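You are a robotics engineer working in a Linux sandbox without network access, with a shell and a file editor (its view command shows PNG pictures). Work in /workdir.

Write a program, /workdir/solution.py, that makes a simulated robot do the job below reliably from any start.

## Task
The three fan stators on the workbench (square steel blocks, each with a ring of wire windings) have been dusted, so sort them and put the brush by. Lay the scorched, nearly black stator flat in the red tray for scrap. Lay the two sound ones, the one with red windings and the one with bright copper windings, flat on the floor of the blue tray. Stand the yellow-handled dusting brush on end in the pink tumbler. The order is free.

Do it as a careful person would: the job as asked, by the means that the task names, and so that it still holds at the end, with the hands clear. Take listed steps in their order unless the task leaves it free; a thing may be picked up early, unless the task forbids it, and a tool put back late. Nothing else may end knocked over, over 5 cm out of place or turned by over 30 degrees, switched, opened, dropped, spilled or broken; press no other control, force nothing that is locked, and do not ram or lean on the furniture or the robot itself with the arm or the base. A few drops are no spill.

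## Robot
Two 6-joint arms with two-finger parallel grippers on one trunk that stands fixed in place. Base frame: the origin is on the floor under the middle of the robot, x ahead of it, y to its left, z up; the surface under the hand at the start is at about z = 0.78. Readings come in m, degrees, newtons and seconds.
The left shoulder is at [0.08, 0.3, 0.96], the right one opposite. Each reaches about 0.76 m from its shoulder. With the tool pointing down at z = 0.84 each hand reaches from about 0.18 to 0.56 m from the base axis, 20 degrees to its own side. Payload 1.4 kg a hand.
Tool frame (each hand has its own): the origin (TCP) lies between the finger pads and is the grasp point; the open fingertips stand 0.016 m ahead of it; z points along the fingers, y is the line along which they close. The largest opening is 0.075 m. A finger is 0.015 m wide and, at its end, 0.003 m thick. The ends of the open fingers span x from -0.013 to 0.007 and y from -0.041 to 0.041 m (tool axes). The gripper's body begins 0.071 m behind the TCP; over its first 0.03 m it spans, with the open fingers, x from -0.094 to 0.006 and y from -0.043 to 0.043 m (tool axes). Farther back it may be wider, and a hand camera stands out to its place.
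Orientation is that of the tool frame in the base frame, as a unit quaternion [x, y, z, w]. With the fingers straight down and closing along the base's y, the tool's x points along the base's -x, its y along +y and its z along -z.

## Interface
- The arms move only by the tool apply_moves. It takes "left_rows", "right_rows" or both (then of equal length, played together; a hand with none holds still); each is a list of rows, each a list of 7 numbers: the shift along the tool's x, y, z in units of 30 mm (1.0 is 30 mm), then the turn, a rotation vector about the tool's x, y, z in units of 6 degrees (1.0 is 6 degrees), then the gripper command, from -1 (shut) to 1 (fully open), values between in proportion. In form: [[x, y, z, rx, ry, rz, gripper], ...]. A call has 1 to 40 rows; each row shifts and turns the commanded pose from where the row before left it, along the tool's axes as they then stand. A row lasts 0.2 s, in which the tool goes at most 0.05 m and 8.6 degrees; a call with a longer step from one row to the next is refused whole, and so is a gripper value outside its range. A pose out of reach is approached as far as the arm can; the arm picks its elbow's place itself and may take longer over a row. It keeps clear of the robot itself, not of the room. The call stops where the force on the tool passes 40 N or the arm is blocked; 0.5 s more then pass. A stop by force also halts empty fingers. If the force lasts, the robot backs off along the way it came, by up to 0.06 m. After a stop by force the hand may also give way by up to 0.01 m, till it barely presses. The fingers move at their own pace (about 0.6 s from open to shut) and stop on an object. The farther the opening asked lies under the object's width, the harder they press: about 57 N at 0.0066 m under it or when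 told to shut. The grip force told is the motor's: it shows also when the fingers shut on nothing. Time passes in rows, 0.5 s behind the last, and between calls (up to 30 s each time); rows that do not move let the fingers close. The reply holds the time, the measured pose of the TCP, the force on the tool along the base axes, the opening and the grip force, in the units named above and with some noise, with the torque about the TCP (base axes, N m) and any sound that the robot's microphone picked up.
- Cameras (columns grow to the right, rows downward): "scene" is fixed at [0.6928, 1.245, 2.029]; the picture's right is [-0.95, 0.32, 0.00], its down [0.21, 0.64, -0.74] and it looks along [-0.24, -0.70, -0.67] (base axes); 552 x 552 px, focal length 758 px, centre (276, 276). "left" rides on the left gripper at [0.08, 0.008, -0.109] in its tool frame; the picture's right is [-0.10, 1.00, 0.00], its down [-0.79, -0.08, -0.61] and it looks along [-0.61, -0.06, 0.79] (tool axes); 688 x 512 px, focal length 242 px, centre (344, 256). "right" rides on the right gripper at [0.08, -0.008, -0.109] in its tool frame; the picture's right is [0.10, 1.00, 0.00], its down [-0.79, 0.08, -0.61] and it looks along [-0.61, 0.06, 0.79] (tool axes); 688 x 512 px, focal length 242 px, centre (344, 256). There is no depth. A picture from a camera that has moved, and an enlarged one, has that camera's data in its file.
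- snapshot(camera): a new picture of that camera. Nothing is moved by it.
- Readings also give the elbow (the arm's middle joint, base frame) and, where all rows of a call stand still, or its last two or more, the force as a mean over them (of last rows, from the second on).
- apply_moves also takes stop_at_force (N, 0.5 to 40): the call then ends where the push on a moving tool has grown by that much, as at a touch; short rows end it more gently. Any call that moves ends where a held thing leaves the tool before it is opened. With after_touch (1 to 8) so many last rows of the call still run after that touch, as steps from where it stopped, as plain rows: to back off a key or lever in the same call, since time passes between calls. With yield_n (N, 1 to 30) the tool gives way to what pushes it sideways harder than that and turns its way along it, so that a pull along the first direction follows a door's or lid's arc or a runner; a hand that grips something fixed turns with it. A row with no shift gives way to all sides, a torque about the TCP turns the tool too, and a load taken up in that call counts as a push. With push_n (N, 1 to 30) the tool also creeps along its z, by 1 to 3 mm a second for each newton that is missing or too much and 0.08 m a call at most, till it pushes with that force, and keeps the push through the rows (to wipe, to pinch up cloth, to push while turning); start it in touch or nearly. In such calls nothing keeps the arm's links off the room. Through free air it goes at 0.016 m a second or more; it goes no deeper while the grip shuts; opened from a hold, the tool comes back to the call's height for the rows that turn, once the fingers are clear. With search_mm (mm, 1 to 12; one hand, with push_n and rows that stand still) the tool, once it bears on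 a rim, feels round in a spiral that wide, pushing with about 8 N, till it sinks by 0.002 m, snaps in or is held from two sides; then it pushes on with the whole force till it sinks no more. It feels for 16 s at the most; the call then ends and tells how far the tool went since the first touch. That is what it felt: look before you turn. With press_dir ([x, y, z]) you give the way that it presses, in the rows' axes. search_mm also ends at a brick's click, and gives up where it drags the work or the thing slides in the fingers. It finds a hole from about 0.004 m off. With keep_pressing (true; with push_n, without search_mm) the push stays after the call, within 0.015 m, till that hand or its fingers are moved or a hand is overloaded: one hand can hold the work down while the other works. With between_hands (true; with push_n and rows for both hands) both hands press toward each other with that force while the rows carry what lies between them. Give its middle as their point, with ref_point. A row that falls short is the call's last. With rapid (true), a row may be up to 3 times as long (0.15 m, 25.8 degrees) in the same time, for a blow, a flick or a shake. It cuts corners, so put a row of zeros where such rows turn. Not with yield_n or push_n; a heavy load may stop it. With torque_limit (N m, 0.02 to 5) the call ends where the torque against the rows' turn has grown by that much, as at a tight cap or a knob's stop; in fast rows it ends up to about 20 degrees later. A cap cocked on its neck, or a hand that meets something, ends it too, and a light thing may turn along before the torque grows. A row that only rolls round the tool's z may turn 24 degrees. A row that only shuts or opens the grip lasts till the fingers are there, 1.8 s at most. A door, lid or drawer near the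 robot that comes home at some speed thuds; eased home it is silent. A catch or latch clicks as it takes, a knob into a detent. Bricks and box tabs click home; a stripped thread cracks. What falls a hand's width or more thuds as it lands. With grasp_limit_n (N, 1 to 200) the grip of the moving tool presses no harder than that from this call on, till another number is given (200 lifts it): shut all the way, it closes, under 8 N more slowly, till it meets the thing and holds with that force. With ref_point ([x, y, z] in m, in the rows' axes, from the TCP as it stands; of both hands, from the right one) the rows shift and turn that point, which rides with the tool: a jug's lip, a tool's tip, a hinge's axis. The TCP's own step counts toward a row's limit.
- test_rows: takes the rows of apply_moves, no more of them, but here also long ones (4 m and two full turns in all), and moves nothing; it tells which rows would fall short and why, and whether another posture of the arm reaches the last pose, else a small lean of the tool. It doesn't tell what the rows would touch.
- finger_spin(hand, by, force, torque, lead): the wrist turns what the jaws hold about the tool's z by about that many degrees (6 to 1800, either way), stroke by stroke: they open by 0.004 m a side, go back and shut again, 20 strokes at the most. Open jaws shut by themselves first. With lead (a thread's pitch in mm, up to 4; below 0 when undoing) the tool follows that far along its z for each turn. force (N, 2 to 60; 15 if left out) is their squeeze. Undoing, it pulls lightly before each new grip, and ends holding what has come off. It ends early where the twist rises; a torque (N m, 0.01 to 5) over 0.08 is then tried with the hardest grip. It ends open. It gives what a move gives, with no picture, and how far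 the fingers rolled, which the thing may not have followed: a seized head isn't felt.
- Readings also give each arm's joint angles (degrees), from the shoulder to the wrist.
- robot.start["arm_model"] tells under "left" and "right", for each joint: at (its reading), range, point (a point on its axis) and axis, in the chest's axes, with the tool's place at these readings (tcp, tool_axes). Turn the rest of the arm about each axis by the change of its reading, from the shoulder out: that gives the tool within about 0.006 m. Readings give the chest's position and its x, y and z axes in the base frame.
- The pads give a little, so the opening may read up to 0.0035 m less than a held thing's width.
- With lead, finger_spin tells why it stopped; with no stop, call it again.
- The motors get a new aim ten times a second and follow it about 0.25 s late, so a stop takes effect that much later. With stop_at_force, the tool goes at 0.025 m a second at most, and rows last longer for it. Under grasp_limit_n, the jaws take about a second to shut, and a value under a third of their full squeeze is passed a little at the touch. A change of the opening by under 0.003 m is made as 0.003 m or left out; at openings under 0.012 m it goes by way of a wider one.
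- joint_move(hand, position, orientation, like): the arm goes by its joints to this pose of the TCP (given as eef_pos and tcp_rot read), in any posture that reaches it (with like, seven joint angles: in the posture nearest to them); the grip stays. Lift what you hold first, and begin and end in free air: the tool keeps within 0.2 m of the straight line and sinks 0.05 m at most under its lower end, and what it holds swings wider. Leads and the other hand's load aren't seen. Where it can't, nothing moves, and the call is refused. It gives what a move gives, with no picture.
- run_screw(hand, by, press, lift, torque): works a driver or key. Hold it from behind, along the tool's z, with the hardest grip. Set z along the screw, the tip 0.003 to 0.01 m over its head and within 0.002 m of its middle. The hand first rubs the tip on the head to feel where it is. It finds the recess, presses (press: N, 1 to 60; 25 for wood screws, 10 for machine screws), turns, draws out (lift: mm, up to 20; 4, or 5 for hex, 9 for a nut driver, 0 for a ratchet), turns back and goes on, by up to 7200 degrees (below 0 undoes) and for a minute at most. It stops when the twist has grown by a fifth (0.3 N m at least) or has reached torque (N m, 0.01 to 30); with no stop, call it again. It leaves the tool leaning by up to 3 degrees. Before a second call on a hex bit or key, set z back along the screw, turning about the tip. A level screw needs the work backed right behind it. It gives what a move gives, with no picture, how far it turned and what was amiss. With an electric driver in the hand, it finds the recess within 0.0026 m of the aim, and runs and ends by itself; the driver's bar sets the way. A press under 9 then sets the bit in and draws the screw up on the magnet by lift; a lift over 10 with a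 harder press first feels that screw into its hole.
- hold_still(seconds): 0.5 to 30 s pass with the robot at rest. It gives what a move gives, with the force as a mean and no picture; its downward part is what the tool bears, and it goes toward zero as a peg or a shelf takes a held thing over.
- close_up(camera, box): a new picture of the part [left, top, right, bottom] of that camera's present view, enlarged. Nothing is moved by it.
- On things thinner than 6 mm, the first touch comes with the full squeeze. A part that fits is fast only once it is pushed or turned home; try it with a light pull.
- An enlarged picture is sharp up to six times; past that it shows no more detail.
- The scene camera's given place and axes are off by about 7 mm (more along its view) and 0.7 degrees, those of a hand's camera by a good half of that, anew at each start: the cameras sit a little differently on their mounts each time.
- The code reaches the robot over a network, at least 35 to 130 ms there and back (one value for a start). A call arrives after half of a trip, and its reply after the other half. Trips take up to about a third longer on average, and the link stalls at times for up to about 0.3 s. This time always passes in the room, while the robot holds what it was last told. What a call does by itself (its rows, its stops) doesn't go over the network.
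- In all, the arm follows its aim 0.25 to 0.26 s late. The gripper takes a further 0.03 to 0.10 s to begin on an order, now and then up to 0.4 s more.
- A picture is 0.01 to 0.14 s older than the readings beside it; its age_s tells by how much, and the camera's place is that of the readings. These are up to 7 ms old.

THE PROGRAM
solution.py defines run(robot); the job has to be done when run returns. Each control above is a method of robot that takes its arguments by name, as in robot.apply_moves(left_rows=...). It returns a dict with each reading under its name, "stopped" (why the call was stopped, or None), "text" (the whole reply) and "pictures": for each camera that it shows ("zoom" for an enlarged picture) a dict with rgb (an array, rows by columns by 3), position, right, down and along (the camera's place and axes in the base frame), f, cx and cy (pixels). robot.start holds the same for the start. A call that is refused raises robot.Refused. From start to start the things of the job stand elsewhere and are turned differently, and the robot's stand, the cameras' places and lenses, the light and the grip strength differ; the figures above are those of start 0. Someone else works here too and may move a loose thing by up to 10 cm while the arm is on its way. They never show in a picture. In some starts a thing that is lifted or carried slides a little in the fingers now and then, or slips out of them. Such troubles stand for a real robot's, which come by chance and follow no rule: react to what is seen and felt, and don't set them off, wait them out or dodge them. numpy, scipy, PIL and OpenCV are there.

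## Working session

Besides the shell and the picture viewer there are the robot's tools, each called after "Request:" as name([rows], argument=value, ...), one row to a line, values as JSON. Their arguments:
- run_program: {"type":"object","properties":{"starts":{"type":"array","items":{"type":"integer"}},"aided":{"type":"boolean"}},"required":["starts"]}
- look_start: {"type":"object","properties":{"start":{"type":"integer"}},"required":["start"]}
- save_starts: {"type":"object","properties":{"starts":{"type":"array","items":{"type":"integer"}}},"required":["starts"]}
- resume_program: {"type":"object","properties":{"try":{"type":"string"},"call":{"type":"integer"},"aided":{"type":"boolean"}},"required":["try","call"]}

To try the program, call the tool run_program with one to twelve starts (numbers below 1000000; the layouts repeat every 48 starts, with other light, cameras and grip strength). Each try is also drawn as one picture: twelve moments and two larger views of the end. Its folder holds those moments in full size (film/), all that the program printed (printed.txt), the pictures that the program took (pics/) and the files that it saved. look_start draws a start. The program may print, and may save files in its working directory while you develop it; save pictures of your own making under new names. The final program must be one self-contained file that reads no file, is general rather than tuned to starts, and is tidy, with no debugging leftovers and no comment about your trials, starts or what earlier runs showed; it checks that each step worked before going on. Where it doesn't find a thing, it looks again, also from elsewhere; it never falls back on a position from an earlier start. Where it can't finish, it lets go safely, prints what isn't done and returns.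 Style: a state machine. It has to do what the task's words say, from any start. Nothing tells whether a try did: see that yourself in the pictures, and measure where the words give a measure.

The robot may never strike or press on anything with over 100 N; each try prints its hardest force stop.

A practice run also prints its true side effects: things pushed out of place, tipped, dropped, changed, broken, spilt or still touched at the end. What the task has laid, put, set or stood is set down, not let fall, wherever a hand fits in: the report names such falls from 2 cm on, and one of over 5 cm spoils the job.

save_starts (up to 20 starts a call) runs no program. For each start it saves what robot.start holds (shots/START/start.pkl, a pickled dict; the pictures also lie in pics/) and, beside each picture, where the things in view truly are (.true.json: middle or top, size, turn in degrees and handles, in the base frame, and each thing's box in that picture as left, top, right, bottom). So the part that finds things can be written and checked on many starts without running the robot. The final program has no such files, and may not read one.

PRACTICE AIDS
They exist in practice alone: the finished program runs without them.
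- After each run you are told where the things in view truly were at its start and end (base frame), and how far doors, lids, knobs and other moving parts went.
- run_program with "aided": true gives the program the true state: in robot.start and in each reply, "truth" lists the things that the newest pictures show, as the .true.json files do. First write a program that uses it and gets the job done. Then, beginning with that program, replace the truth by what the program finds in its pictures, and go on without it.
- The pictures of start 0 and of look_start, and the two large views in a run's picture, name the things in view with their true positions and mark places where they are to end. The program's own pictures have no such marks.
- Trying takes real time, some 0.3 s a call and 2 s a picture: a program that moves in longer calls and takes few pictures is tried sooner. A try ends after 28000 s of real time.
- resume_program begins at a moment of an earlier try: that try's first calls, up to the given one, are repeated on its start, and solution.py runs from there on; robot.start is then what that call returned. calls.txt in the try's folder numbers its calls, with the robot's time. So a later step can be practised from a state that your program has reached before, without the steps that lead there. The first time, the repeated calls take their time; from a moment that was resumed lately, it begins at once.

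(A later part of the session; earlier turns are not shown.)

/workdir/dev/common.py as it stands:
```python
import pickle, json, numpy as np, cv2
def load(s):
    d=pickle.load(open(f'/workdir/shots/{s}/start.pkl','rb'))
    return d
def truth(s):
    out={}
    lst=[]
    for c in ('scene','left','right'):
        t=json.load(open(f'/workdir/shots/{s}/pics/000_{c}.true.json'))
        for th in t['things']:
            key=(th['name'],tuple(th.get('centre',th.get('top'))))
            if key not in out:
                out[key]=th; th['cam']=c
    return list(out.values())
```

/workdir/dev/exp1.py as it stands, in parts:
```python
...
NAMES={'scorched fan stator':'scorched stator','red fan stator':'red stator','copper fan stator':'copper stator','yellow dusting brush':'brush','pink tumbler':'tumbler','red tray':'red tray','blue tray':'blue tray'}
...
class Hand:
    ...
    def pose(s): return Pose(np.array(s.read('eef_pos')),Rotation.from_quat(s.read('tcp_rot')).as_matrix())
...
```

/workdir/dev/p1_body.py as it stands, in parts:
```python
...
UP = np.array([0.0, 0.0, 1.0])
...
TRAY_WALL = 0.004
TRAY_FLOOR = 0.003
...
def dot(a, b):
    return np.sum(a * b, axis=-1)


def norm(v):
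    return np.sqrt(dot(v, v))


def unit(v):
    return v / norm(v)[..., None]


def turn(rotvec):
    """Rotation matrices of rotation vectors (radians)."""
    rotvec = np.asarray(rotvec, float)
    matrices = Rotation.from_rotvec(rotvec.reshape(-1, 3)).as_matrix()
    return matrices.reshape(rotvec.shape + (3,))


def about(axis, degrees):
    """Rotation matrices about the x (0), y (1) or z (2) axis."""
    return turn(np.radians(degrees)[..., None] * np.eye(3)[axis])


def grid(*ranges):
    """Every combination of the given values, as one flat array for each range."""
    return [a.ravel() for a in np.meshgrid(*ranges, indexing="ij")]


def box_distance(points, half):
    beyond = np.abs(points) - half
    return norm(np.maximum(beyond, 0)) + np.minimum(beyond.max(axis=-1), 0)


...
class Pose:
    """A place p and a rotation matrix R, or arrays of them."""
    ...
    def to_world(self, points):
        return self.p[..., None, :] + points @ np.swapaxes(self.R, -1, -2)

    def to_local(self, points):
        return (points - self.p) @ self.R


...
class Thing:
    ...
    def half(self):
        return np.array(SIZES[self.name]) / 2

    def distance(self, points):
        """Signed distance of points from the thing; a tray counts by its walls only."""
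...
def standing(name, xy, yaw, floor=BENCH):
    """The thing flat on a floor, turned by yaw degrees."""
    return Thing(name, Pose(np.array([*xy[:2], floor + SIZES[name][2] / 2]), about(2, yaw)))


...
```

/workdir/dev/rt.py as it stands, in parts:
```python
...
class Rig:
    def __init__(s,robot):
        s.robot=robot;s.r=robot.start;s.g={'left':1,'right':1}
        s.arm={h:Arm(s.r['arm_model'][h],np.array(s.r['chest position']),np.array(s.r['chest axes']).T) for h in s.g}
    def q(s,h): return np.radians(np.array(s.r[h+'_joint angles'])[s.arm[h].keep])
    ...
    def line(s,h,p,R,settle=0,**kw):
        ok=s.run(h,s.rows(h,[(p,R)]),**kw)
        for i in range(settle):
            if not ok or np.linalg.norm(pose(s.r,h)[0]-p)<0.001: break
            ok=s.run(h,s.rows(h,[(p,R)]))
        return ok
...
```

View /workdir/view/a.png

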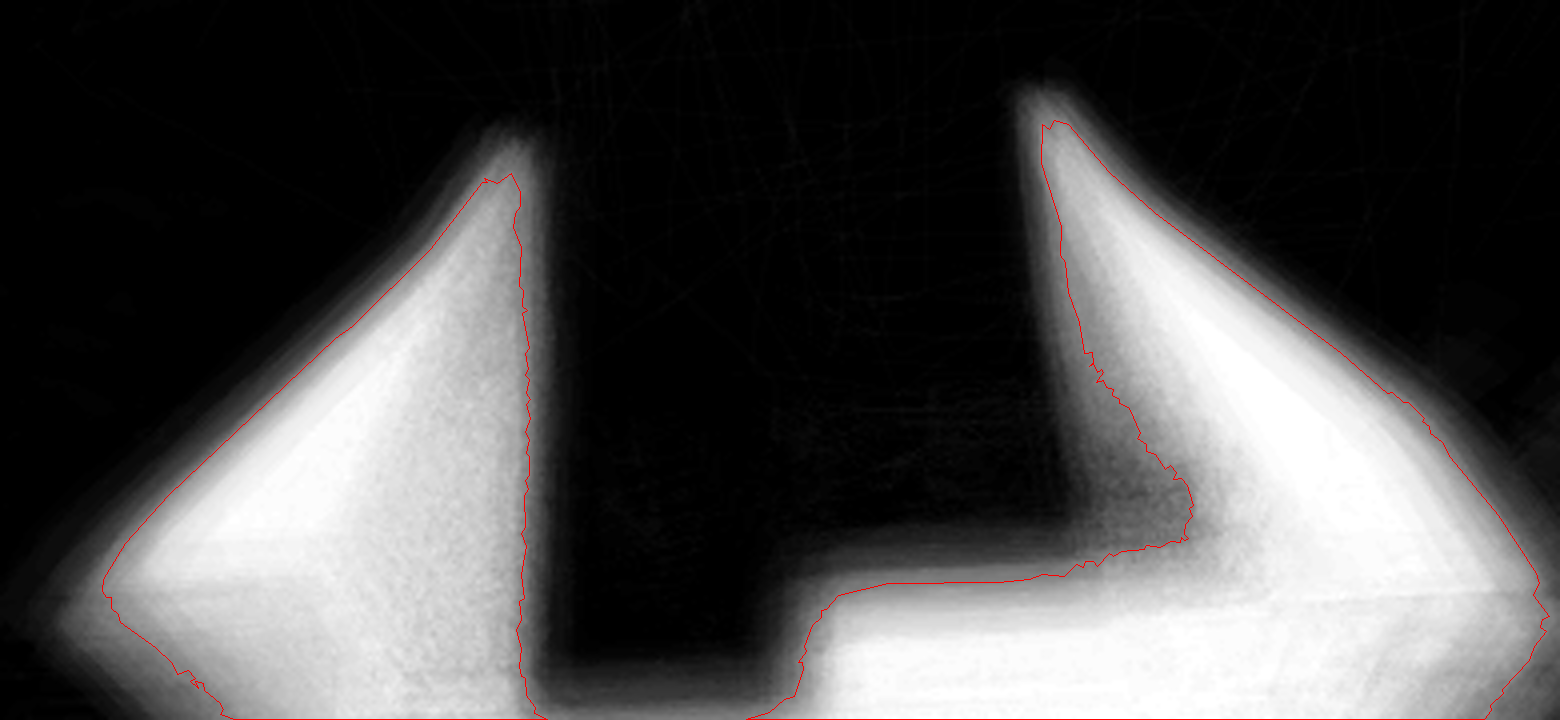

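```bash
cd /workdir/dev; cat > feat0.py <<'E'
from p1_body import *
def blur(image, sigma): return cv2.GaussianBlur(image, (0, 0), sigma)
def ramp(value, off, on): return np.clip((value - off) / (on - off), 0, 1)
def features(rgb, mm):
    logs = np.log(blur(rgb.astype(np.float32), 0.7) + 8)
    light = logs.mean(axis=2)
    red, blue = logs[..., 0] - logs[..., 1], logs[..., 2] - logs[..., 1]
    wood = (np.abs(red - 0.18) < 0.12) & (np.abs(blue + 0.24) < 0.12)
    if wood.mean() > 0.05:
        red = red - np.median(red[wood]) + 0.18
        blue = blue - np.median(blue[wood]) - 0.21
    tone = np.dstack([light, 1.5*red, 1.5*blue])
    gx, gy = (cv2.Sobel(tone, -1, *o, scale=1 / 8) for o in ((1, 0), (0, 1)))
    xx, yy, xy = (blur(dot(a, b), 0.8) for a, b in ((gx, gx), (gy, gy), (gx, gy)))
    strength = xx + yy + 0.02 ** 2
    m = {'cos': (xx - yy) / strength, 'sin': 2 * xy / strength}
    r,b=blur(red,0.8),blur(blue,0.8)
    fine = np.abs(light - cv2.medianBlur(light,5))
    k=cv2.getStructuringElement(cv2.MORPH_ELLIPSE,(2*int(1.5*mm)+1,)*2)
    rough = np.minimum(cv2.morphologyEx(light,cv2.MORPH_TOPHAT,k),0.35)
    m['rough']=ramp(blur(rough,1.2*mm),0.05,0.14)
    m['wire']=m['rough']*ramp(blur(red,1.2*mm),0.12,0.28)
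    ring=[(np.cos(a)*3.2*mm,np.sin(a)*3.2*mm) for a in np.arange(8)*np.pi/4]
    s=blur(light,0.4*mm)
    around=np.min([np.roll(s,(round(y),round(x)),(0,1)) for x,y in ring],axis=0)
    m['hole']=ramp(around-s,0.05,0.5)
    m['red']=ramp(r,0.4,0.6)*ramp(b+0.5*r,-0.1,0.05)
    m['blue']=ramp(b-r,0.25,0.5)
    m['yellow']=ramp(b,-0.45,-0.7)*ramp(r+0.25*b,0.2,0.08)
    m['pale']=ramp(b,-0.17,-0.11)*ramp(r,0.03,0.08)*ramp(r,0.33,0.26)
    return m
E
cat > t16.py <<'E'
import pickle
from feat0 import *
rows=[]
for r,i,n in [('007_start49',0,'scorched stator'),('008_start84',0,'scorched stator'),('008_start58',0,'copper stator'),('008_start48',2,'scorched stator'),('008_start71',1,'scorched stator'),('008_start84',0,'brush'),('008_start48',0,'tumbler')]:
    e=pickle.load(open(f'../runs/{r}/log.pkl','rb'))[i];z=e['zoom'][n];d=(np.array(e['truth'][n]['centre'])-z['position'])@z['along']
    sh=min(1,2500*d/z['f']);rgb=cv2.resize(z['rgb'],None,fx=sh,fy=sh,interpolation=cv2.INTER_AREA);m=features(rgb,z['f']*sh/d/1000)
    g=lambda a:np.dstack([np.clip(a,0,1)*255]*3).astype(np.uint8)
    ims=[rgb,(np.dstack([m['cos'],m['sin'],-m['cos']])*127+127).astype(np.uint8),g(m['rough']),g(m['wire']),g(m['hole']),(np.dstack([np.maximum(m['red'],m['yellow']),m['yellow'],m['blue']])*255).astype(np.uint8),g(m['pale'])]
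    rows.append(np.hstack([cv2.resize(a,(230,230),interpolation=cv2.INTER_AREA) for a in ims]))
cv2.imwrite('../view/a.png',np.vstack(rows)[...,::-1])
E
python3 t16.py
```

```text
(no output)
```

View /workdir/view/a.png

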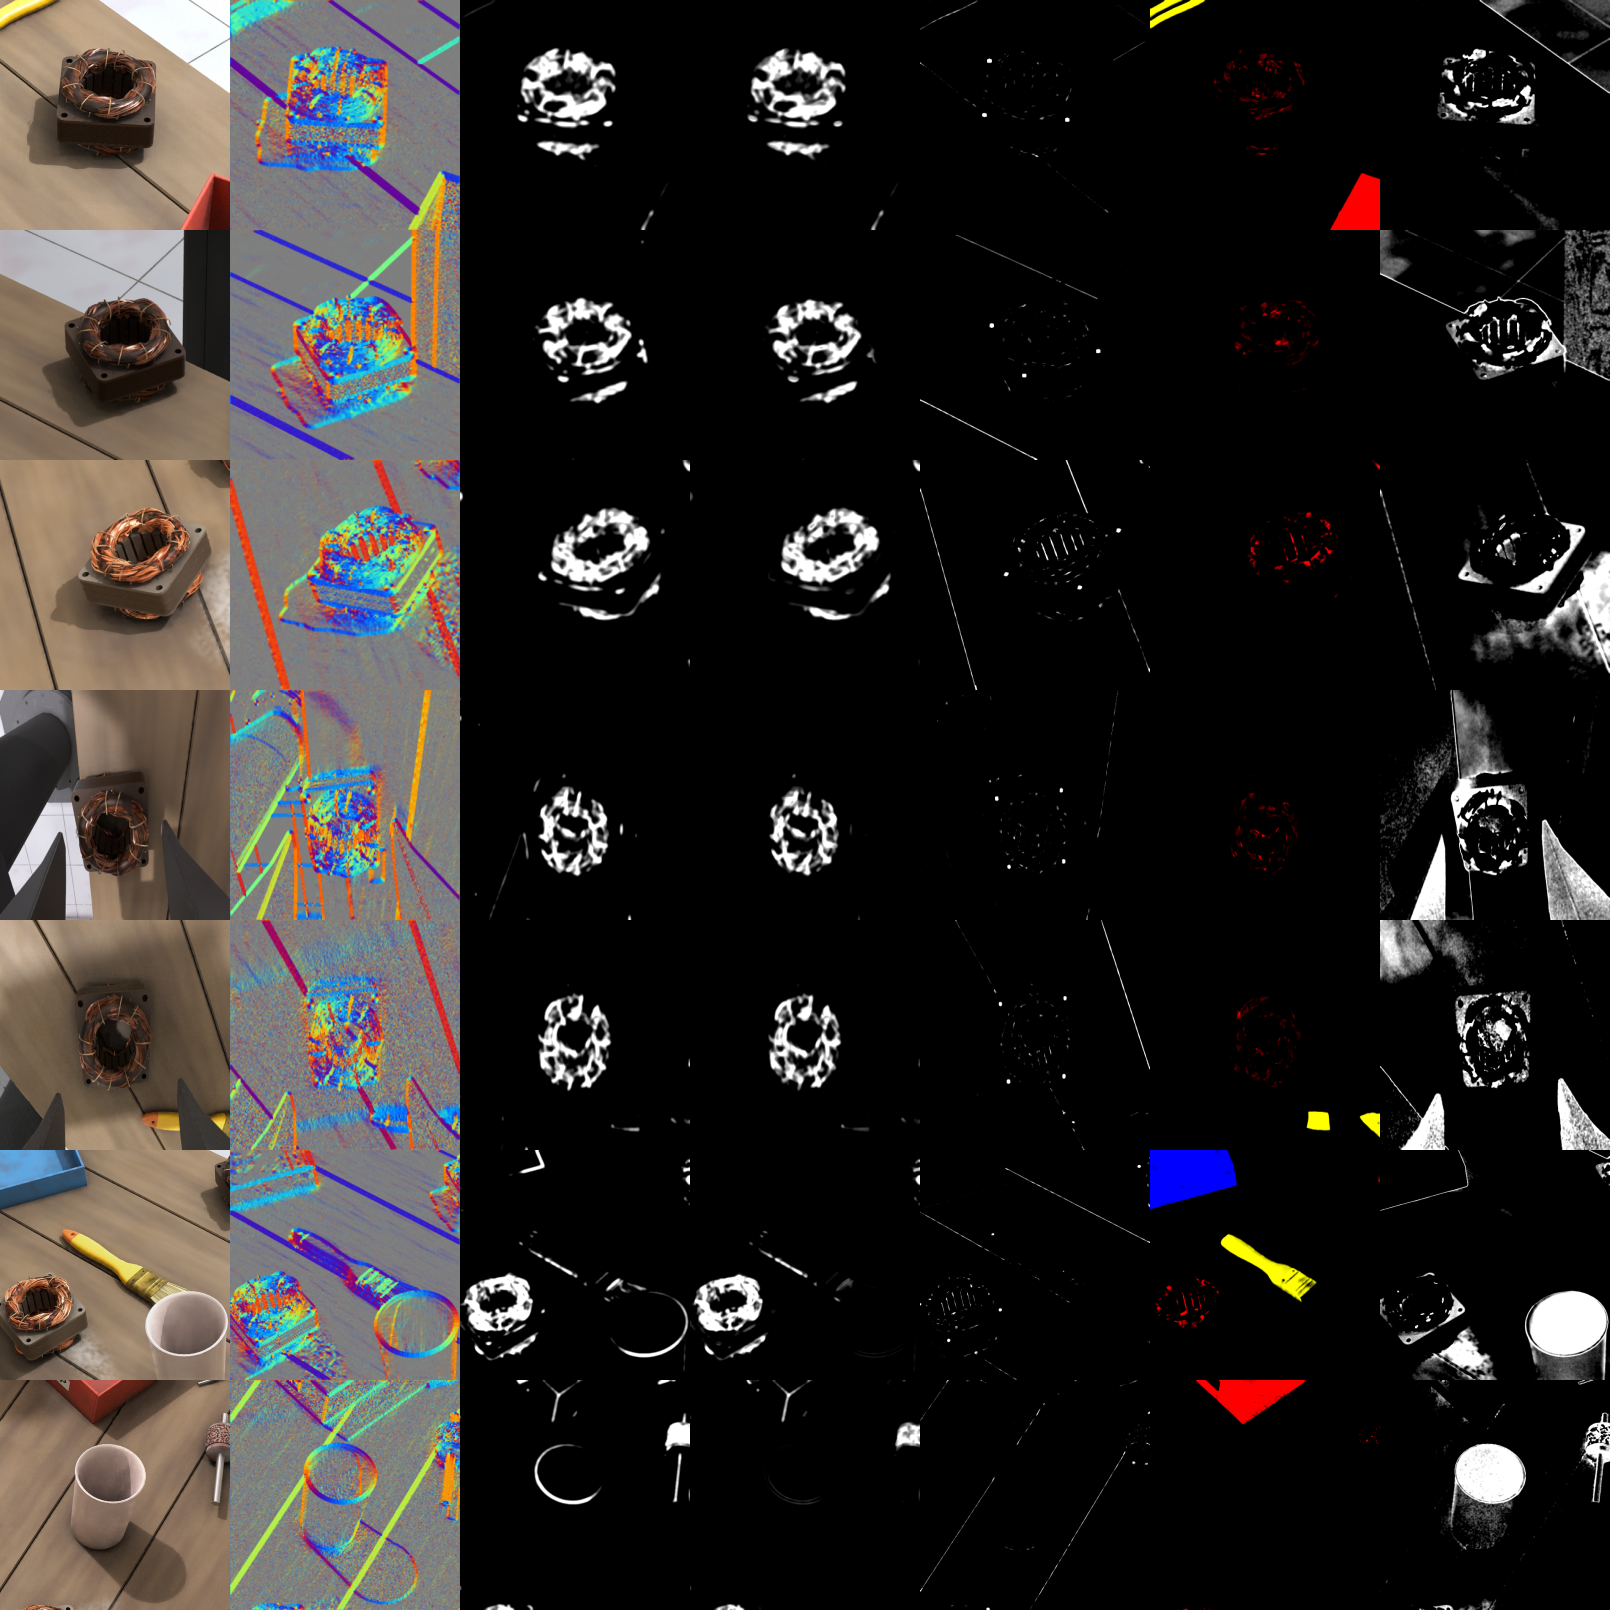

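```bash
cd /workdir/dev; cat > p2_vision.py <<'E'
from p1_body import *
#--
# ---------------------------------------------------------------- seeing

FINEST = 2500.0  # pixels a metre; finer pictures are shrunk to this

# The brush from tail to bristles: place along it, half width and half thickness.
BRUSH_OUTLINE = np.array([
    (-0.0795, 0.0035, 0.003), (-0.064, 0.007, 0.005), (-0.050, 0.0085, 0.005),
    (-0.036, 0.0085, 0.005), (-0.006, 0.0065, 0.005), (0.004, 0.008, 0.005),
    (0.018, 0.0125, 0.005), (0.050, 0.013, 0.005), (0.078, 0.0165, 0.005)])
TAIL_END, FERRULE_END = -0.064, 0.050

# The outline of an open finger, as the hand's camera sees it.
FINGER_OUTLINE = np.array([
    (-0.066, 0.0375, -0.054), (-0.009, 0.0375, 0.008), (0, 0.0375, 0.016), (0, 0.0405, 0.016),
    (0.002, 0.046, -0.008), (0.004, 0.064, -0.045)])


def blur(image, sigma):
    return cv2.GaussianBlur(image, (0, 0), max(sigma, 0.3))


def ramp(value, off, on):
    return np.clip((value - off) / (on - off), 0, 1)


def project(picture, points):
    local = (points - picture["position"]) @ camera_axes(picture)
    scaled = picture["f"] * local[..., :2] / np.maximum(local[..., 2:], 0.005)
    return scaled + [picture["cx"], picture["cy"]]


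def camera_axes(picture):
    return np.stack([picture["right"], picture["down"], picture["along"]], axis=-1)


def on_level(picture, pixels, height):
    """Where the rays through these pixels come down to a height."""
    flat = (pixels - [picture["cx"], picture["cy"]]) / picture["f"]
    rays = np.insert(flat, 2, 1.0, axis=-1) @ camera_axes(picture).T
    length = (height - picture["position"][2]) / np.minimum(rays[..., 2:], -1e-6)
    return picture["position"] + rays * length


def feature_maps(rgb, mm):
    """What each pixel looks like, at mm pixels a millimetre; the bench's wood sets the tint."""
    logs = np.log(blur(rgb.astype(np.float32), 0.7) + 8)
    light = logs.mean(axis=2)
    red, blue = blur(logs[..., 0] - logs[..., 1], 0.8), blur(logs[..., 2] - logs[..., 1], 0.8)
    wood = (np.abs(red - 0.18) < 0.12) & (np.abs(blue + 0.24) < 0.12)
    if wood.mean() > 0.1:
        red, blue = red - np.median(red[wood]) + 0.18, blue - np.median(blue[wood]) - 0.21

    tone = np.dstack([light, 1.5 * red, 1.5 * blue])
    gx, gy = (cv2.Sobel(tone, -1, *order, scale=1 / 8) for order in ((1, 0), (0, 1)))
    xx, yy, xy = (blur(dot(a, b), 0.8) for a, b in ((gx, gx), (gy, gy), (gx, gy)))
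    strength = xx + yy + 0.025 ** 2

    disc = cv2.getStructuringElement(cv2.MORPH_ELLIPSE, (2 * max(1, int(1.5 * mm)) + 1,) * 2)
    glints = np.minimum(cv2.morphologyEx(light, cv2.MORPH_TOPHAT, disc), 0.35)
    smooth = blur(light, 0.4 * mm)
    ring = np.round(3.2 * mm * circle(8)[:, :2]).astype(int)
    around = np.min([np.roll(smooth, step, axis=(0, 1)) for step in ring], axis=0)
    return {
        "edge cos": (xx - yy) / strength,
        "edge sin": 2 * xy / strength,
        "wire": ramp(blur(glints, 1.2 * mm), 0.05, 0.14) * ramp(blur(red, 1.2 * mm), 0.14, 0.28),
        "glint": ramp(glints, 0.03, 0.15),
        "hole": ramp(around - smooth, 0.03, 0.35),
        "red": ramp(red, 0.4, 0.6) * ramp(blue + 0.5 * red, -0.1, 0.05),
        "blue": ramp(blue - red, 0.25, 0.5),
        "yellow": ramp(blue, -0.45, -0.7) * ramp(red + 0.25 * blue, 0.2, 0.08),
        "orange": ramp(red, 0.33, 0.48) * ramp(blue + 0.5 * red, -0.05, -0.2),
        "pink": ramp(blue, -0.17, -0.11) * ramp(red, 0.04, 0.09) * ramp(red, 0.33, 0.26),
        "grey": ramp(red - blue, 0.3, 0.15) * ramp(blue - red, 0.3, 0.15) * ramp(light, 5.1, 4.7),
        "vivid": ramp(red, 0.28, 0.45),
        "hue": red + blue,
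    }


class View:
    """A picture made ready for finding things at about a given distance."""

    def __init__(self, picture, distance):
        shrink = min(1.0, FINEST * distance / picture["f"])
        rgb = cv2.resize(picture["rgb"], None, fx=shrink, fy=shrink, interpolation=cv2.INTER_AREA)
        self.picture = {**picture, **{key: picture[key] * shrink for key in ("f", "cx", "cy")}}
        self.eye = picture["position"]
        self.size = np.array(rgb.shape[1::-1])
        self.mm = self.picture["f"] / distance / 1000
        self.maps = feature_maps(rgb, self.mm)
        self.blurred = {}

    def map(self, name, haze):
        if (name, haze) not in self.blurred:
            self.blurred[name, haze] = blur(self.maps[name].astype(np.float32), haze * self.mm)
        return self.blurred[name, haze]

    def sample(self, name, pixels, haze):
        """A map, blurred by haze millimetres, at rows of pixels."""
        spots = (pixels - 0.5).astype(np.float32)
        return cv2.remap(self.map(name, haze), spots, None, cv2.INTER_LINEAR)

    def shows(self, points):
        pixels = project(self.picture, points)
        return ((pixels > 1) & (pixels < self.size - 1)).all(axis=-1)

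    def match(self, marks, poses, haze):
        """How well the picture bears out a thing's marks at each pose; 1 at the very best."""
        total = np.zeros(len(poses.p))
        for mark in marks:
            pixels = project(self.picture, poses.to_world(mark.points))
            if mark.feature == "edge":
                ahead = project(self.picture, poses.to_world(mark.points + 0.001 * mark.along))
                u, v = np.moveaxis(ahead - pixels, -1, 0)
                values = ((v * v - u * u) * self.sample("edge cos", pixels, haze)
                          - 2 * u * v * self.sample("edge sin", pixels, haze)) / (u * u + v * v + 1e-9)
            else:
                values = self.sample(mark.feature, pixels, haze)
            total += mark.weight * values.mean(axis=-1)
        return total


@dataclass
class Mark:
    """Points of a thing at which a feature shows, or with a negative weight must not."""
    feature: str
    weight: float
    points: np.ndarray
    along: np.ndarray = None

    def where(self, keep):
        along = None if self.along is None else self.along[keep]
        return Mark(self.feature, self.weight, self.points[keep], along)


def circle(count, radius=1.0, z=0.0):
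    angles = np.arange(count) * 2 * np.pi / count
    return np.stack([radius * np.cos(angles), radius * np.sin(angles), 0 * angles + z], axis=-1)


def edges(weight, lines, count):
    """An edge mark with count points on each piece of some lines of corners."""
    starts = np.concatenate([line[:-1] for line in lines])
    steps = np.concatenate([np.diff(line, axis=0) for line in lines])
    shares = (np.arange(count)[:, None, None] + 0.5) / count
    return Mark("edge", weight, (starts + shares * steps).reshape(-1, 3),
                np.tile(unit(steps), (count, 1)))


def frame(x, y, z):
    return np.array([(x, y, z), (-x, y, z), (-x, -y, z), (x, -y, z), (x, y, z)])


def unblocked(points, eye, distance, first=0.003):
    """Which points have a free ray to the eye, from so far along it on."""
    steps = np.arange(first, 0.1, 0.0035)[:, None]
    return distance(points[:, None] + unit(eye - points)[:, None] * steps).min(axis=1) > 0


def stator_marks(half, eye):
    side, wire, coil = half[0], 0.0062, 0.0232
    face, crown = half[2] - 2 * wire, half[2] - wire

    def solid(p):
        radius = norm(p[..., :2])
        block = np.maximum(box_distance(p, [side - 0.001, side - 0.001, face]), 0.017 - radius)
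        return np.minimum(block, np.hypot(radius - coil, np.abs(p[..., 2]) - crown) - wire) + 0.0005

    def seen(mark):
        return mark.where(unblocked(mark.points, eye, solid))

    near = np.sign(eye[2])
    windings = [circle(20, coil + wire * np.cos(a), sign * (crown + wire * np.sin(a)))
                for a in np.radians([15, 90, 165]) for sign in (1, -1)]
    halo = np.concatenate([circle(24, side + 0.005, near * z) for z in (face, crown)]
                          + [circle(8, 0.008, near * crown), circle(8, 0.016, 0)])
    beside = halo[unblocked(halo, eye, lambda p: np.hypot(
        norm(p[..., :2]) - coil, np.abs(p[..., 2]) - crown) - wire - 0.002, first=-0.06)]
    corner = side - 0.0045
    return [seen(Mark("wire", 0.35, np.concatenate(windings))), Mark("wire", -0.35, beside),
            seen(Mark("hole", 0.3, frame(corner, corner, near * face)[:4])),
            seen(edges(0.35, [frame(side, side, face), frame(side, side, -face)], 10))]


def brush_marks(eye):
    x = np.linspace(BRUSH_OUTLINE[0, 0], BRUSH_OUTLINE[-1, 0], 33)
    width, depth = (np.interp(x, BRUSH_OUTLINE[:, 0], BRUSH_OUTLINE[:, i]) for i in (1, 2))
    spine = np.outer(x, [1, 0, 0])
    across = unit(np.cross(eye, [1, 0, 0]))
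    flank = np.outer(np.hypot(width * across[1], depth * across[2]), across)
    handle, tail = (x > TAIL_END + 0.002) & (x < FERRULE_END), x < TAIL_END - 0.002
    inside = [spine[handle] + share * flank[handle] for share in (-0.6, 0, 0.6)]
    outside = [spine + sign * (flank + 0.004 * across) for sign in (-1, 1)]
    return [Mark("yellow", 0.55, np.concatenate(inside)),
            Mark("yellow", -0.45, np.concatenate(outside)),
            Mark("orange", 0.1, spine[tail]), Mark("yellow", -0.05, spine[tail]),
            edges(0.35, [spine + flank, spine - flank], 1)]


def tumbler_marks(half, eye):
    rim = circle(36, half[0] - 0.001, half[2])
    foot = circle(36, half[0] - 0.006, 0.001 - half[2])
    across = unit(np.cross(eye, UP))
    sides = [np.stack([sign * half[0] * across + half * UP,
                       sign * (half[0] - 0.005) * across - half * UP]) for sign in (-1, 1)]
    mouth = np.concatenate([circle(16, share * half[0], half[2]) for share in (0.4, 0.8)])
    halo = circle(36, half[0] + 0.006, half[2])
    base = edges(0.05, [np.concatenate([foot, foot[:1]])], 1)
    return [Mark("pink", 0.3, mouth), Mark("pink", -0.3, halo[halo @ eye < 0]),
            Mark("glint", 0.2, rim), edges(0.25, [np.concatenate([rim, rim[:1]])], 1),
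            edges(0.2, sides, 12), base.where(base.points[:, :2] @ eye[:2] > 0)]


def tray_marks(name, eye):
    tray = Thing(name, Pose(np.zeros(3), np.eye(3)))
    x, y, z = tray.half

    def loops(grown):
        return [frame(x + grown, y + grown, z), frame(x + grown, y + grown, -z)]

    def walls(points):
        return tray.distance(points) + 0.0005

    halo = edges(0, loops(0.006), 8).points
    outline = edges(0.4, loops(0) + [frame(x - TRAY_WALL, y - TRAY_WALL, TRAY_FLOOR - z)], 8)
    colour = name.split()[0]
    return [Mark(colour, 0.6, edges(0, loops(-0.005) + loops(-0.035), 6).points),
            Mark(colour, -0.6, halo[unblocked(halo, eye, lambda p: walls(p) - 0.003, -0.1)]),
            outline.where(unblocked(outline.points, eye, walls))]


def marks_in(view, thing, blockers=()):
    """The marks of a thing that a view can show."""
    eye = thing.pose.to_local(view.eye)
    if thing.kind == "stator":
        marks = stator_marks(thing.half, eye)
    elif thing.kind == "tumbler":
        marks = tumbler_marks(thing.half, eye)
    else:
        marks = brush_marks(eye) if thing.kind == "brush" else tray_marks(thing.name, eye)
    shown = []
    for mark in marks:
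        points = thing.pose.to_world(mark.points)
        keep = view.shows(points)
        for blocker in blockers:
            keep &= unblocked(points, view.eye, blocker.distance)
        if keep.any():
            share = min(1.0, 2 * keep.mean())
            shown.append(replace(mark.where(keep), weight=mark.weight * share))
    return shown


def maximise(worth, start, spread, rounds, count=100):
    """Evolution strategy: the best of some rounds of trials spread about a start."""
    rng = np.random.default_rng(0)
    mean, shape = np.array(start, float), np.diag(spread)
    best, best_worth = mean, -np.inf
    for _ in range(rounds):
        trials = mean + rng.normal(size=(count, len(shape))) @ shape
        trials[0], trials[1] = best, mean
        values = worth(trials)
        elite = trials[np.argsort(-values)[:count // 7]]
        best, best_worth = elite[0], values.max()
        shape = (elite - 0.5 * (mean + elite.mean(axis=0))) / np.sqrt(len(elite))
        mean = elite.mean(axis=0)
    return best, best_worth


def moved(pose, changes):
    """The pose shifted (m) and turned (radians) along the base's axes."""
    return Pose(pose.p + changes[..., :3], turn(changes[..., 3:]) @ pose.R)


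def fit(view, guesses, reach, doubt, blockers=()):
    """The thing that best explains the view, from guesses up to reach beside it, and its match.

    doubt tells how far off its height (m) and its tilt (degrees) may be.
    """
    height, tilt = doubt[0], np.radians(doubt[1])
    stiffness = np.array([0, 0, 1 / max(height, 1e-4), *[1 / max(tilt, 1e-4)] * 2, 0])
    steps = np.arange(-int(reach / 0.006), int(reach / 0.006) + 1) * 0.006
    shifts = np.stack(grid(steps, steps, *[[0.0]] * 4), axis=-1)

    def settle(guess, change, haze, spread, rounds):
        marks = marks_in(view, Thing(guess.name, moved(guess.pose, change)), blockers)

        def worth(changes):
            return (view.match(marks, moved(guess.pose, changes), haze)
                    - 0.004 * norm(changes * stiffness) ** 2)

        if not rounds:
            values = worth(shifts)
            return values.max(), guess, shifts[values.argmax()]
        change, value = maximise(worth, change, spread, rounds)
        return value, guess, change

    def best(count, results):
        return sorted(results, key=lambda result: -result[0])[:count]

    wide = np.array([0.004, 0.004, height, tilt, tilt, 0.1])
    found = best(8, [settle(guess, np.zeros(6), 4.0, None, 0) for guess in guesses])
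    found = best(2, [settle(guess, change, 1.5, wide, 6) for _, guess, change in found])
    found = best(1, [settle(guess, change, 0.5, wide / 3, 10) for _, guess, change in found])
    value, guess, change = found[0]
    return Thing(guess.name, moved(guess.pose, change)), value


def turned_copies(thing):
    """The thing at evenly spaced turns about the upright, as far as they look different."""
    span = {"stator": 90, "tray": 180, "brush": 360, "tumbler": 1}[thing.kind]
    return [Thing(thing.name, Pose(thing.pose.p, about(2, yaw) @ thing.pose.R))
            for yaw in np.arange(0, span, 15.0)]
E
cat > vt.py <<'E'
import pickle,glob,time,sys
from p2_vision import *
def logs(pat='../runs/00[78]*'):
    for r in sorted(glob.glob(pat)):
        try: yield r.split('/')[-1],pickle.load(open(r+'/log.pkl','rb'))
        except FileNotFoundError: pass
def true(e,n):
    t=e['truth'][n];return Thing(n,Pose(np.array(t['centre'],float),about(2,t['yaw'])))
def yaw(th): return np.degrees(np.arctan2(th.pose.R[1,0],th.pose.R[0,0]))
def dyaw(a,b):
    s={"stator": 90, "tray": 90 if 'red' in a.name else 180, "brush": 360, "tumbler": 1e-3}[a.kind];return (yaw(a)-yaw(b)+s/2)%s-s/2
def tilt(th): return np.degrees(np.arccos(np.clip(th.pose.R[2,2],-1,1)))
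def draw(view,pic,th,marks=None,w=320):
    im=cv2.resize(pic['rgb'],None,fx=w/pic['rgb'].shape[1],fy=w/pic['rgb'].shape[1],interpolation=cv2.INTER_AREA);k=w/pic['rgb'].shape[1]
    for m in marks or marks_in(view,th):
        for u,v in project(pic,th.pose.to_world(m.points))*k:
            if abs(u)<1e4 and abs(v)<1e4: cv2.circle(im,(int(u*8-4),int(v*8-4)),24 if m.feature=='hole' else 5,(0,255,0) if m.feature in('edge','hole') else (0,255,255) if m.weight>0 else (255,0,255),1 if m.feature=='hole' else -1,cv2.LINE_AA,3)
    c=np.zeros((w,w,3),np.uint8);c[:im.shape[0]]=im[:w];return c
def save(ims,cols,path='../view/a.png'):
    ims=list(ims)
    while len(ims)%cols: ims.append(ims[0]*0)
    cv2.imwrite(path,np.vstack([np.hstack(ims[i:i+cols]) for i in range(0,len(ims),cols)])[...,::-1])
E
cat > t17.py <<'E'
from vt import *
rng=np.random.default_rng(1);ims=[]
for r,log in logs():
    e=log[0];out=[]
    for n,z in e['zoom'].items():
        T=true(e,n);t=time.time();v=View(z,norm(T.pose.p-z['position']))
        th,sc=fit(v,turned_copies(standing(n,T.pose.p+rng.uniform(-.012,.012,3),0.)),0.04,(0,0))
        out.append(f"{n[:3]}{n.split()[-1][:2]} {sc:.2f} {((th.pose.p-T.pose.p)[:2]*1000).round().astype(int)} {dyaw(th,T):.0f}")
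        if r in('007_start49','008_start58','008_start84'): ims.append(draw(v,z,th,w=235))
    print(r,' | '.join(out),round(time.time()-t,2))
save(ims,7)
E
python3 t17.py
```

```text
007_start49 scost 0.66 [ -6 -15] -0 | redst 0.71 [ -5 -22] -0 | copst 0.76 [ -3 -17] -0 | brubr 0.77 [ -9 -17] 2 | tumtu 0.75 [ -3 -14] -0 | redtr 0.94 [ -2 -13] -0 | blutr 0.94 [ -7 -20] -0 0.22
008_start48 scost 0.71 [ -7 -10] 0 | redst 0.75 [-8 -8] -0 | copst 0.72 [-8 -9] 0 | brubr 0.77 [-8 -8] 0 | tumtu 0.81 [ -8 -10] 0 | redtr 0.94 [ -8 -13] -1 | blutr 0.79 [-8 -6] -0 0.23
008_start58 scost 0.70 [-18  12] 0 | redst 0.70 [-19  12] -0 | copst 0.70 [-15  13] 0 | brubr 0.69 [-22  13] -1 | tumtu 0.71 [-16  12] 0 | redtr 0.96 [-15  11] -0 | blutr 0.57 [-22  12] 0 0.23
008_start71 scost 0.69 [-26 -18] 1 | redst 0.69 [-25 -21] 0 | copst 0.73 [-23 -17] 0 | brubr 0.87 [-26 -20] -2 | tumtu 0.77 [-22 -14] 0 | redtr 0.93 [-24 -14] 0 | blutr 0.93 [-27 -23] 0 0.21
008_start75 scost 0.71 [-8 18] -1 | redst 0.71 [-9 13] -0 | copst 0.71 [-7 12] -0 | brubr 0.87 [-8 17] -1 | tumtu 0.78 [-6 13] 0 | redtr 0.96 [-6 21] -1 | blutr 0.74 [-9 15] -0 0.2
008_start84 scost 0.61 [-1  5] 1 | redst 0.69 [-1  8] 1 | copst 0.68 [-2  7] -0 | brubr 0.85 [-1  6] 1 | tumtu 0.80 [-3  5] -0 | redtr 0.87 [-5  3] 1 | blutr 0.96 [2 9] -0 0.21
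008_start89 scost 0.74 [ 3 17] 0 | redst 0.34 [ 1 16] 0 | copst 0.71 [ 2 15] 0 | brubr 0.79 [ 1 17] -1 | tumtu 0.66 [ 2 15] 0 | redtr 0.93 [ 3 17] -1 | blutr 0.92 [ 2 18] -0 0.21
```

View /workdir/view/a.png

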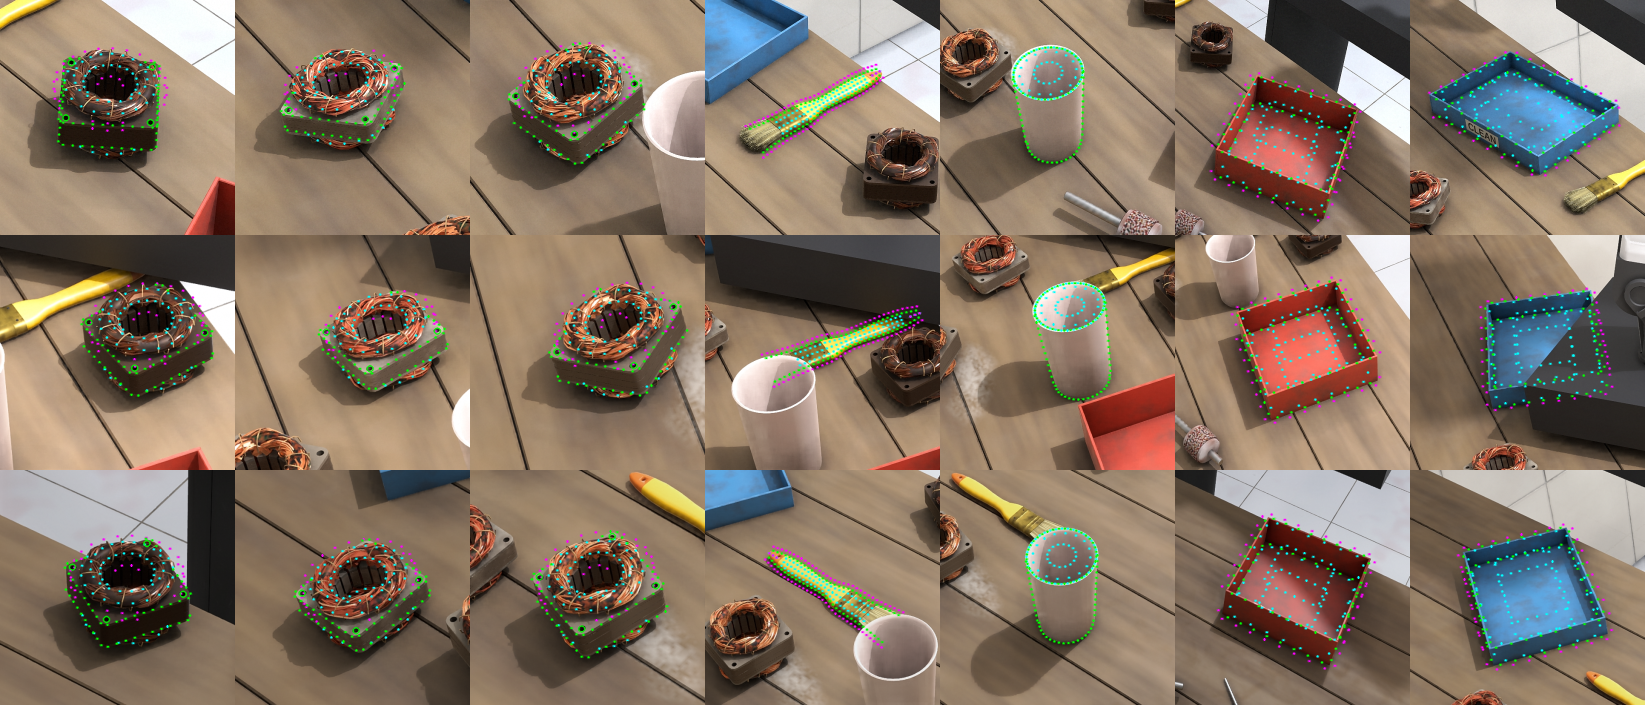

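```bash
cd /workdir/dev; cat > t18.py <<'E'
from vt import *
from common import *
from exp1 import NAMES
out={}
ch=[]
for s in range(48):
    d=load(s);pic=d['pictures']['scene'];ch.append(d['chest position'])
    ths=[Thing(NAMES[t['name']],Pose(np.array(t['centre']),about(2,t['yaw']))) for t in truth(s) if t['name'] in NAMES and 'centre' in t]
    c=np.array([.45,0,.8]);v=View(pic,norm(pic['position']-c))
    M=[marks_in(v,t) for t in ths]
    def worth(ch,h):
        R=turn(ch[:,3:]);tot=0
        for t,m in zip(ths,M): tot=tot+v.match(m,Pose(c+dot(R,(t.pose.p-c))+ch[:,:3],R@t.pose.R),h)
        return tot-0.01*norm(ch[:,3:]/0.01)**2-0.003*norm(ch[:,:3]/0.015)**2
    x=np.zeros(6)
    for h,sp in((8,0.015),(3,0.005),(1,0.002)): x,val=maximise(lambda c:worth(c,h),x,[sp]*3+[sp*.7]*3,8)
    out[s]=(c,x)
pickle.dump(out,open('camfix.pkl','wb'));print(np.ptp(ch,axis=0),np.std([x for c,x in out.values()],0).round(4))
V=[]
for s in range(48):
    pic=load(s)['pictures']['scene'];c,x=out[s];R=turn(x[3:]);V.append((View(pic,norm(pic['position']-c)),Pose((c-R@c+x[:3])[None],R[None])))
def marks(p):
    f,b,y,top,bot=p
    box=np.array([(f,y,top),(b,y,top),(b,-y,top),(f,-y,top),(f,y,top)])
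    low=np.array([(b,y,bot),(f,y,bot),(f,-y,bot),(b,-y,bot)])
    return [edges(1,[box,low],20)]
x=np.array([.172,-.075,.43,.87,.82])
for h,sp in((4,.006),(1,.002)):
    x,val=maximise(lambda P:np.array([np.mean([v.match(marks(p),T,h)[0] for v,T in V]) for p in P]),x,[sp]*5,7,42);print(x.round(4),val)
E
time python3 t18.py
```

```text
[0.0005 0.0047 0.0005] [0.0092 0.0068 0.0073 0.0051 0.0042 0.0061]
[ 0.1662 -0.077   0.4323  0.86    0.7998] 0.3568761677050263
[ 0.1618 -0.08    0.4335  0.8554  0.7947] 0.47100114457961184
real	0m19.042s
user	0m18.228s
sys	0m0.984s
```

```bash
cd /workdir/dev; cat > t19.py <<'E'
from vt import *
from common import *
out=pickle.load(open('camfix.pkl','rb'));V=[]
for s in range(48):
    pic=load(s)['pictures']['scene'];c,x=out[s];R=turn(x[3:]);V.append((View(pic,norm(pic['position']-c)),Pose((c-R@c+x[:3])[None],R[None]),pic))
def marks(p):
    f,b,y,top,bot=p
    box=np.array([(f,y,top),(b,y,top),(b,-y,top),(f,-y,top),(f,y,top)])
    low=np.array([(b,y,bot),(f,y,bot),(f,-y,bot),(b,-y,bot)])
    return [edges(1,[box,low],20)]
res=[]
for top in (0.84,0.85,0.86,0.87,0.88,0.89):
    x=np.array([.162+(top-.855)*.5,-.08+(top-.855)*.6,.4335,top,top-.06])
    for h,sp in((2,.004),(.7,.0015)):
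        x,val=maximise(lambda P:np.array([np.mean([v.match(marks(p),T,h)[0] for v,T,_ in V[::2]]) for p in P]),x,[sp,sp,sp,0,sp],6,35)
    print(x.round(4),val);res.append((val,x))
x=max(res,key=lambda r:r[0])[1]
save([draw(v,p,Thing('brush',T[0]),marks(x),420) for v,T,p in V[:8]],4)
E
time python3 t19.py
```

```text
[ 0.1495 -0.0964  0.4306  0.84    0.7817] 0.31911768832900217
[ 0.158  -0.0842  0.4336  0.85    0.7894] 0.4271493676156308
[ 0.165  -0.0768  0.4334  0.86    0.7997] 0.44874005089258057
[ 0.1717 -0.0677  0.4349  0.87    0.8074] 0.33623534706335284
[ 0.1804 -0.0572  0.4379  0.88    0.8183] 0.280348492975087
[ 0.1869 -0.0446  0.438   0.89    0.8248] 0.24059201430808705
real	0m8.951s
user	0m8.418s
sys	0m0.740s
```

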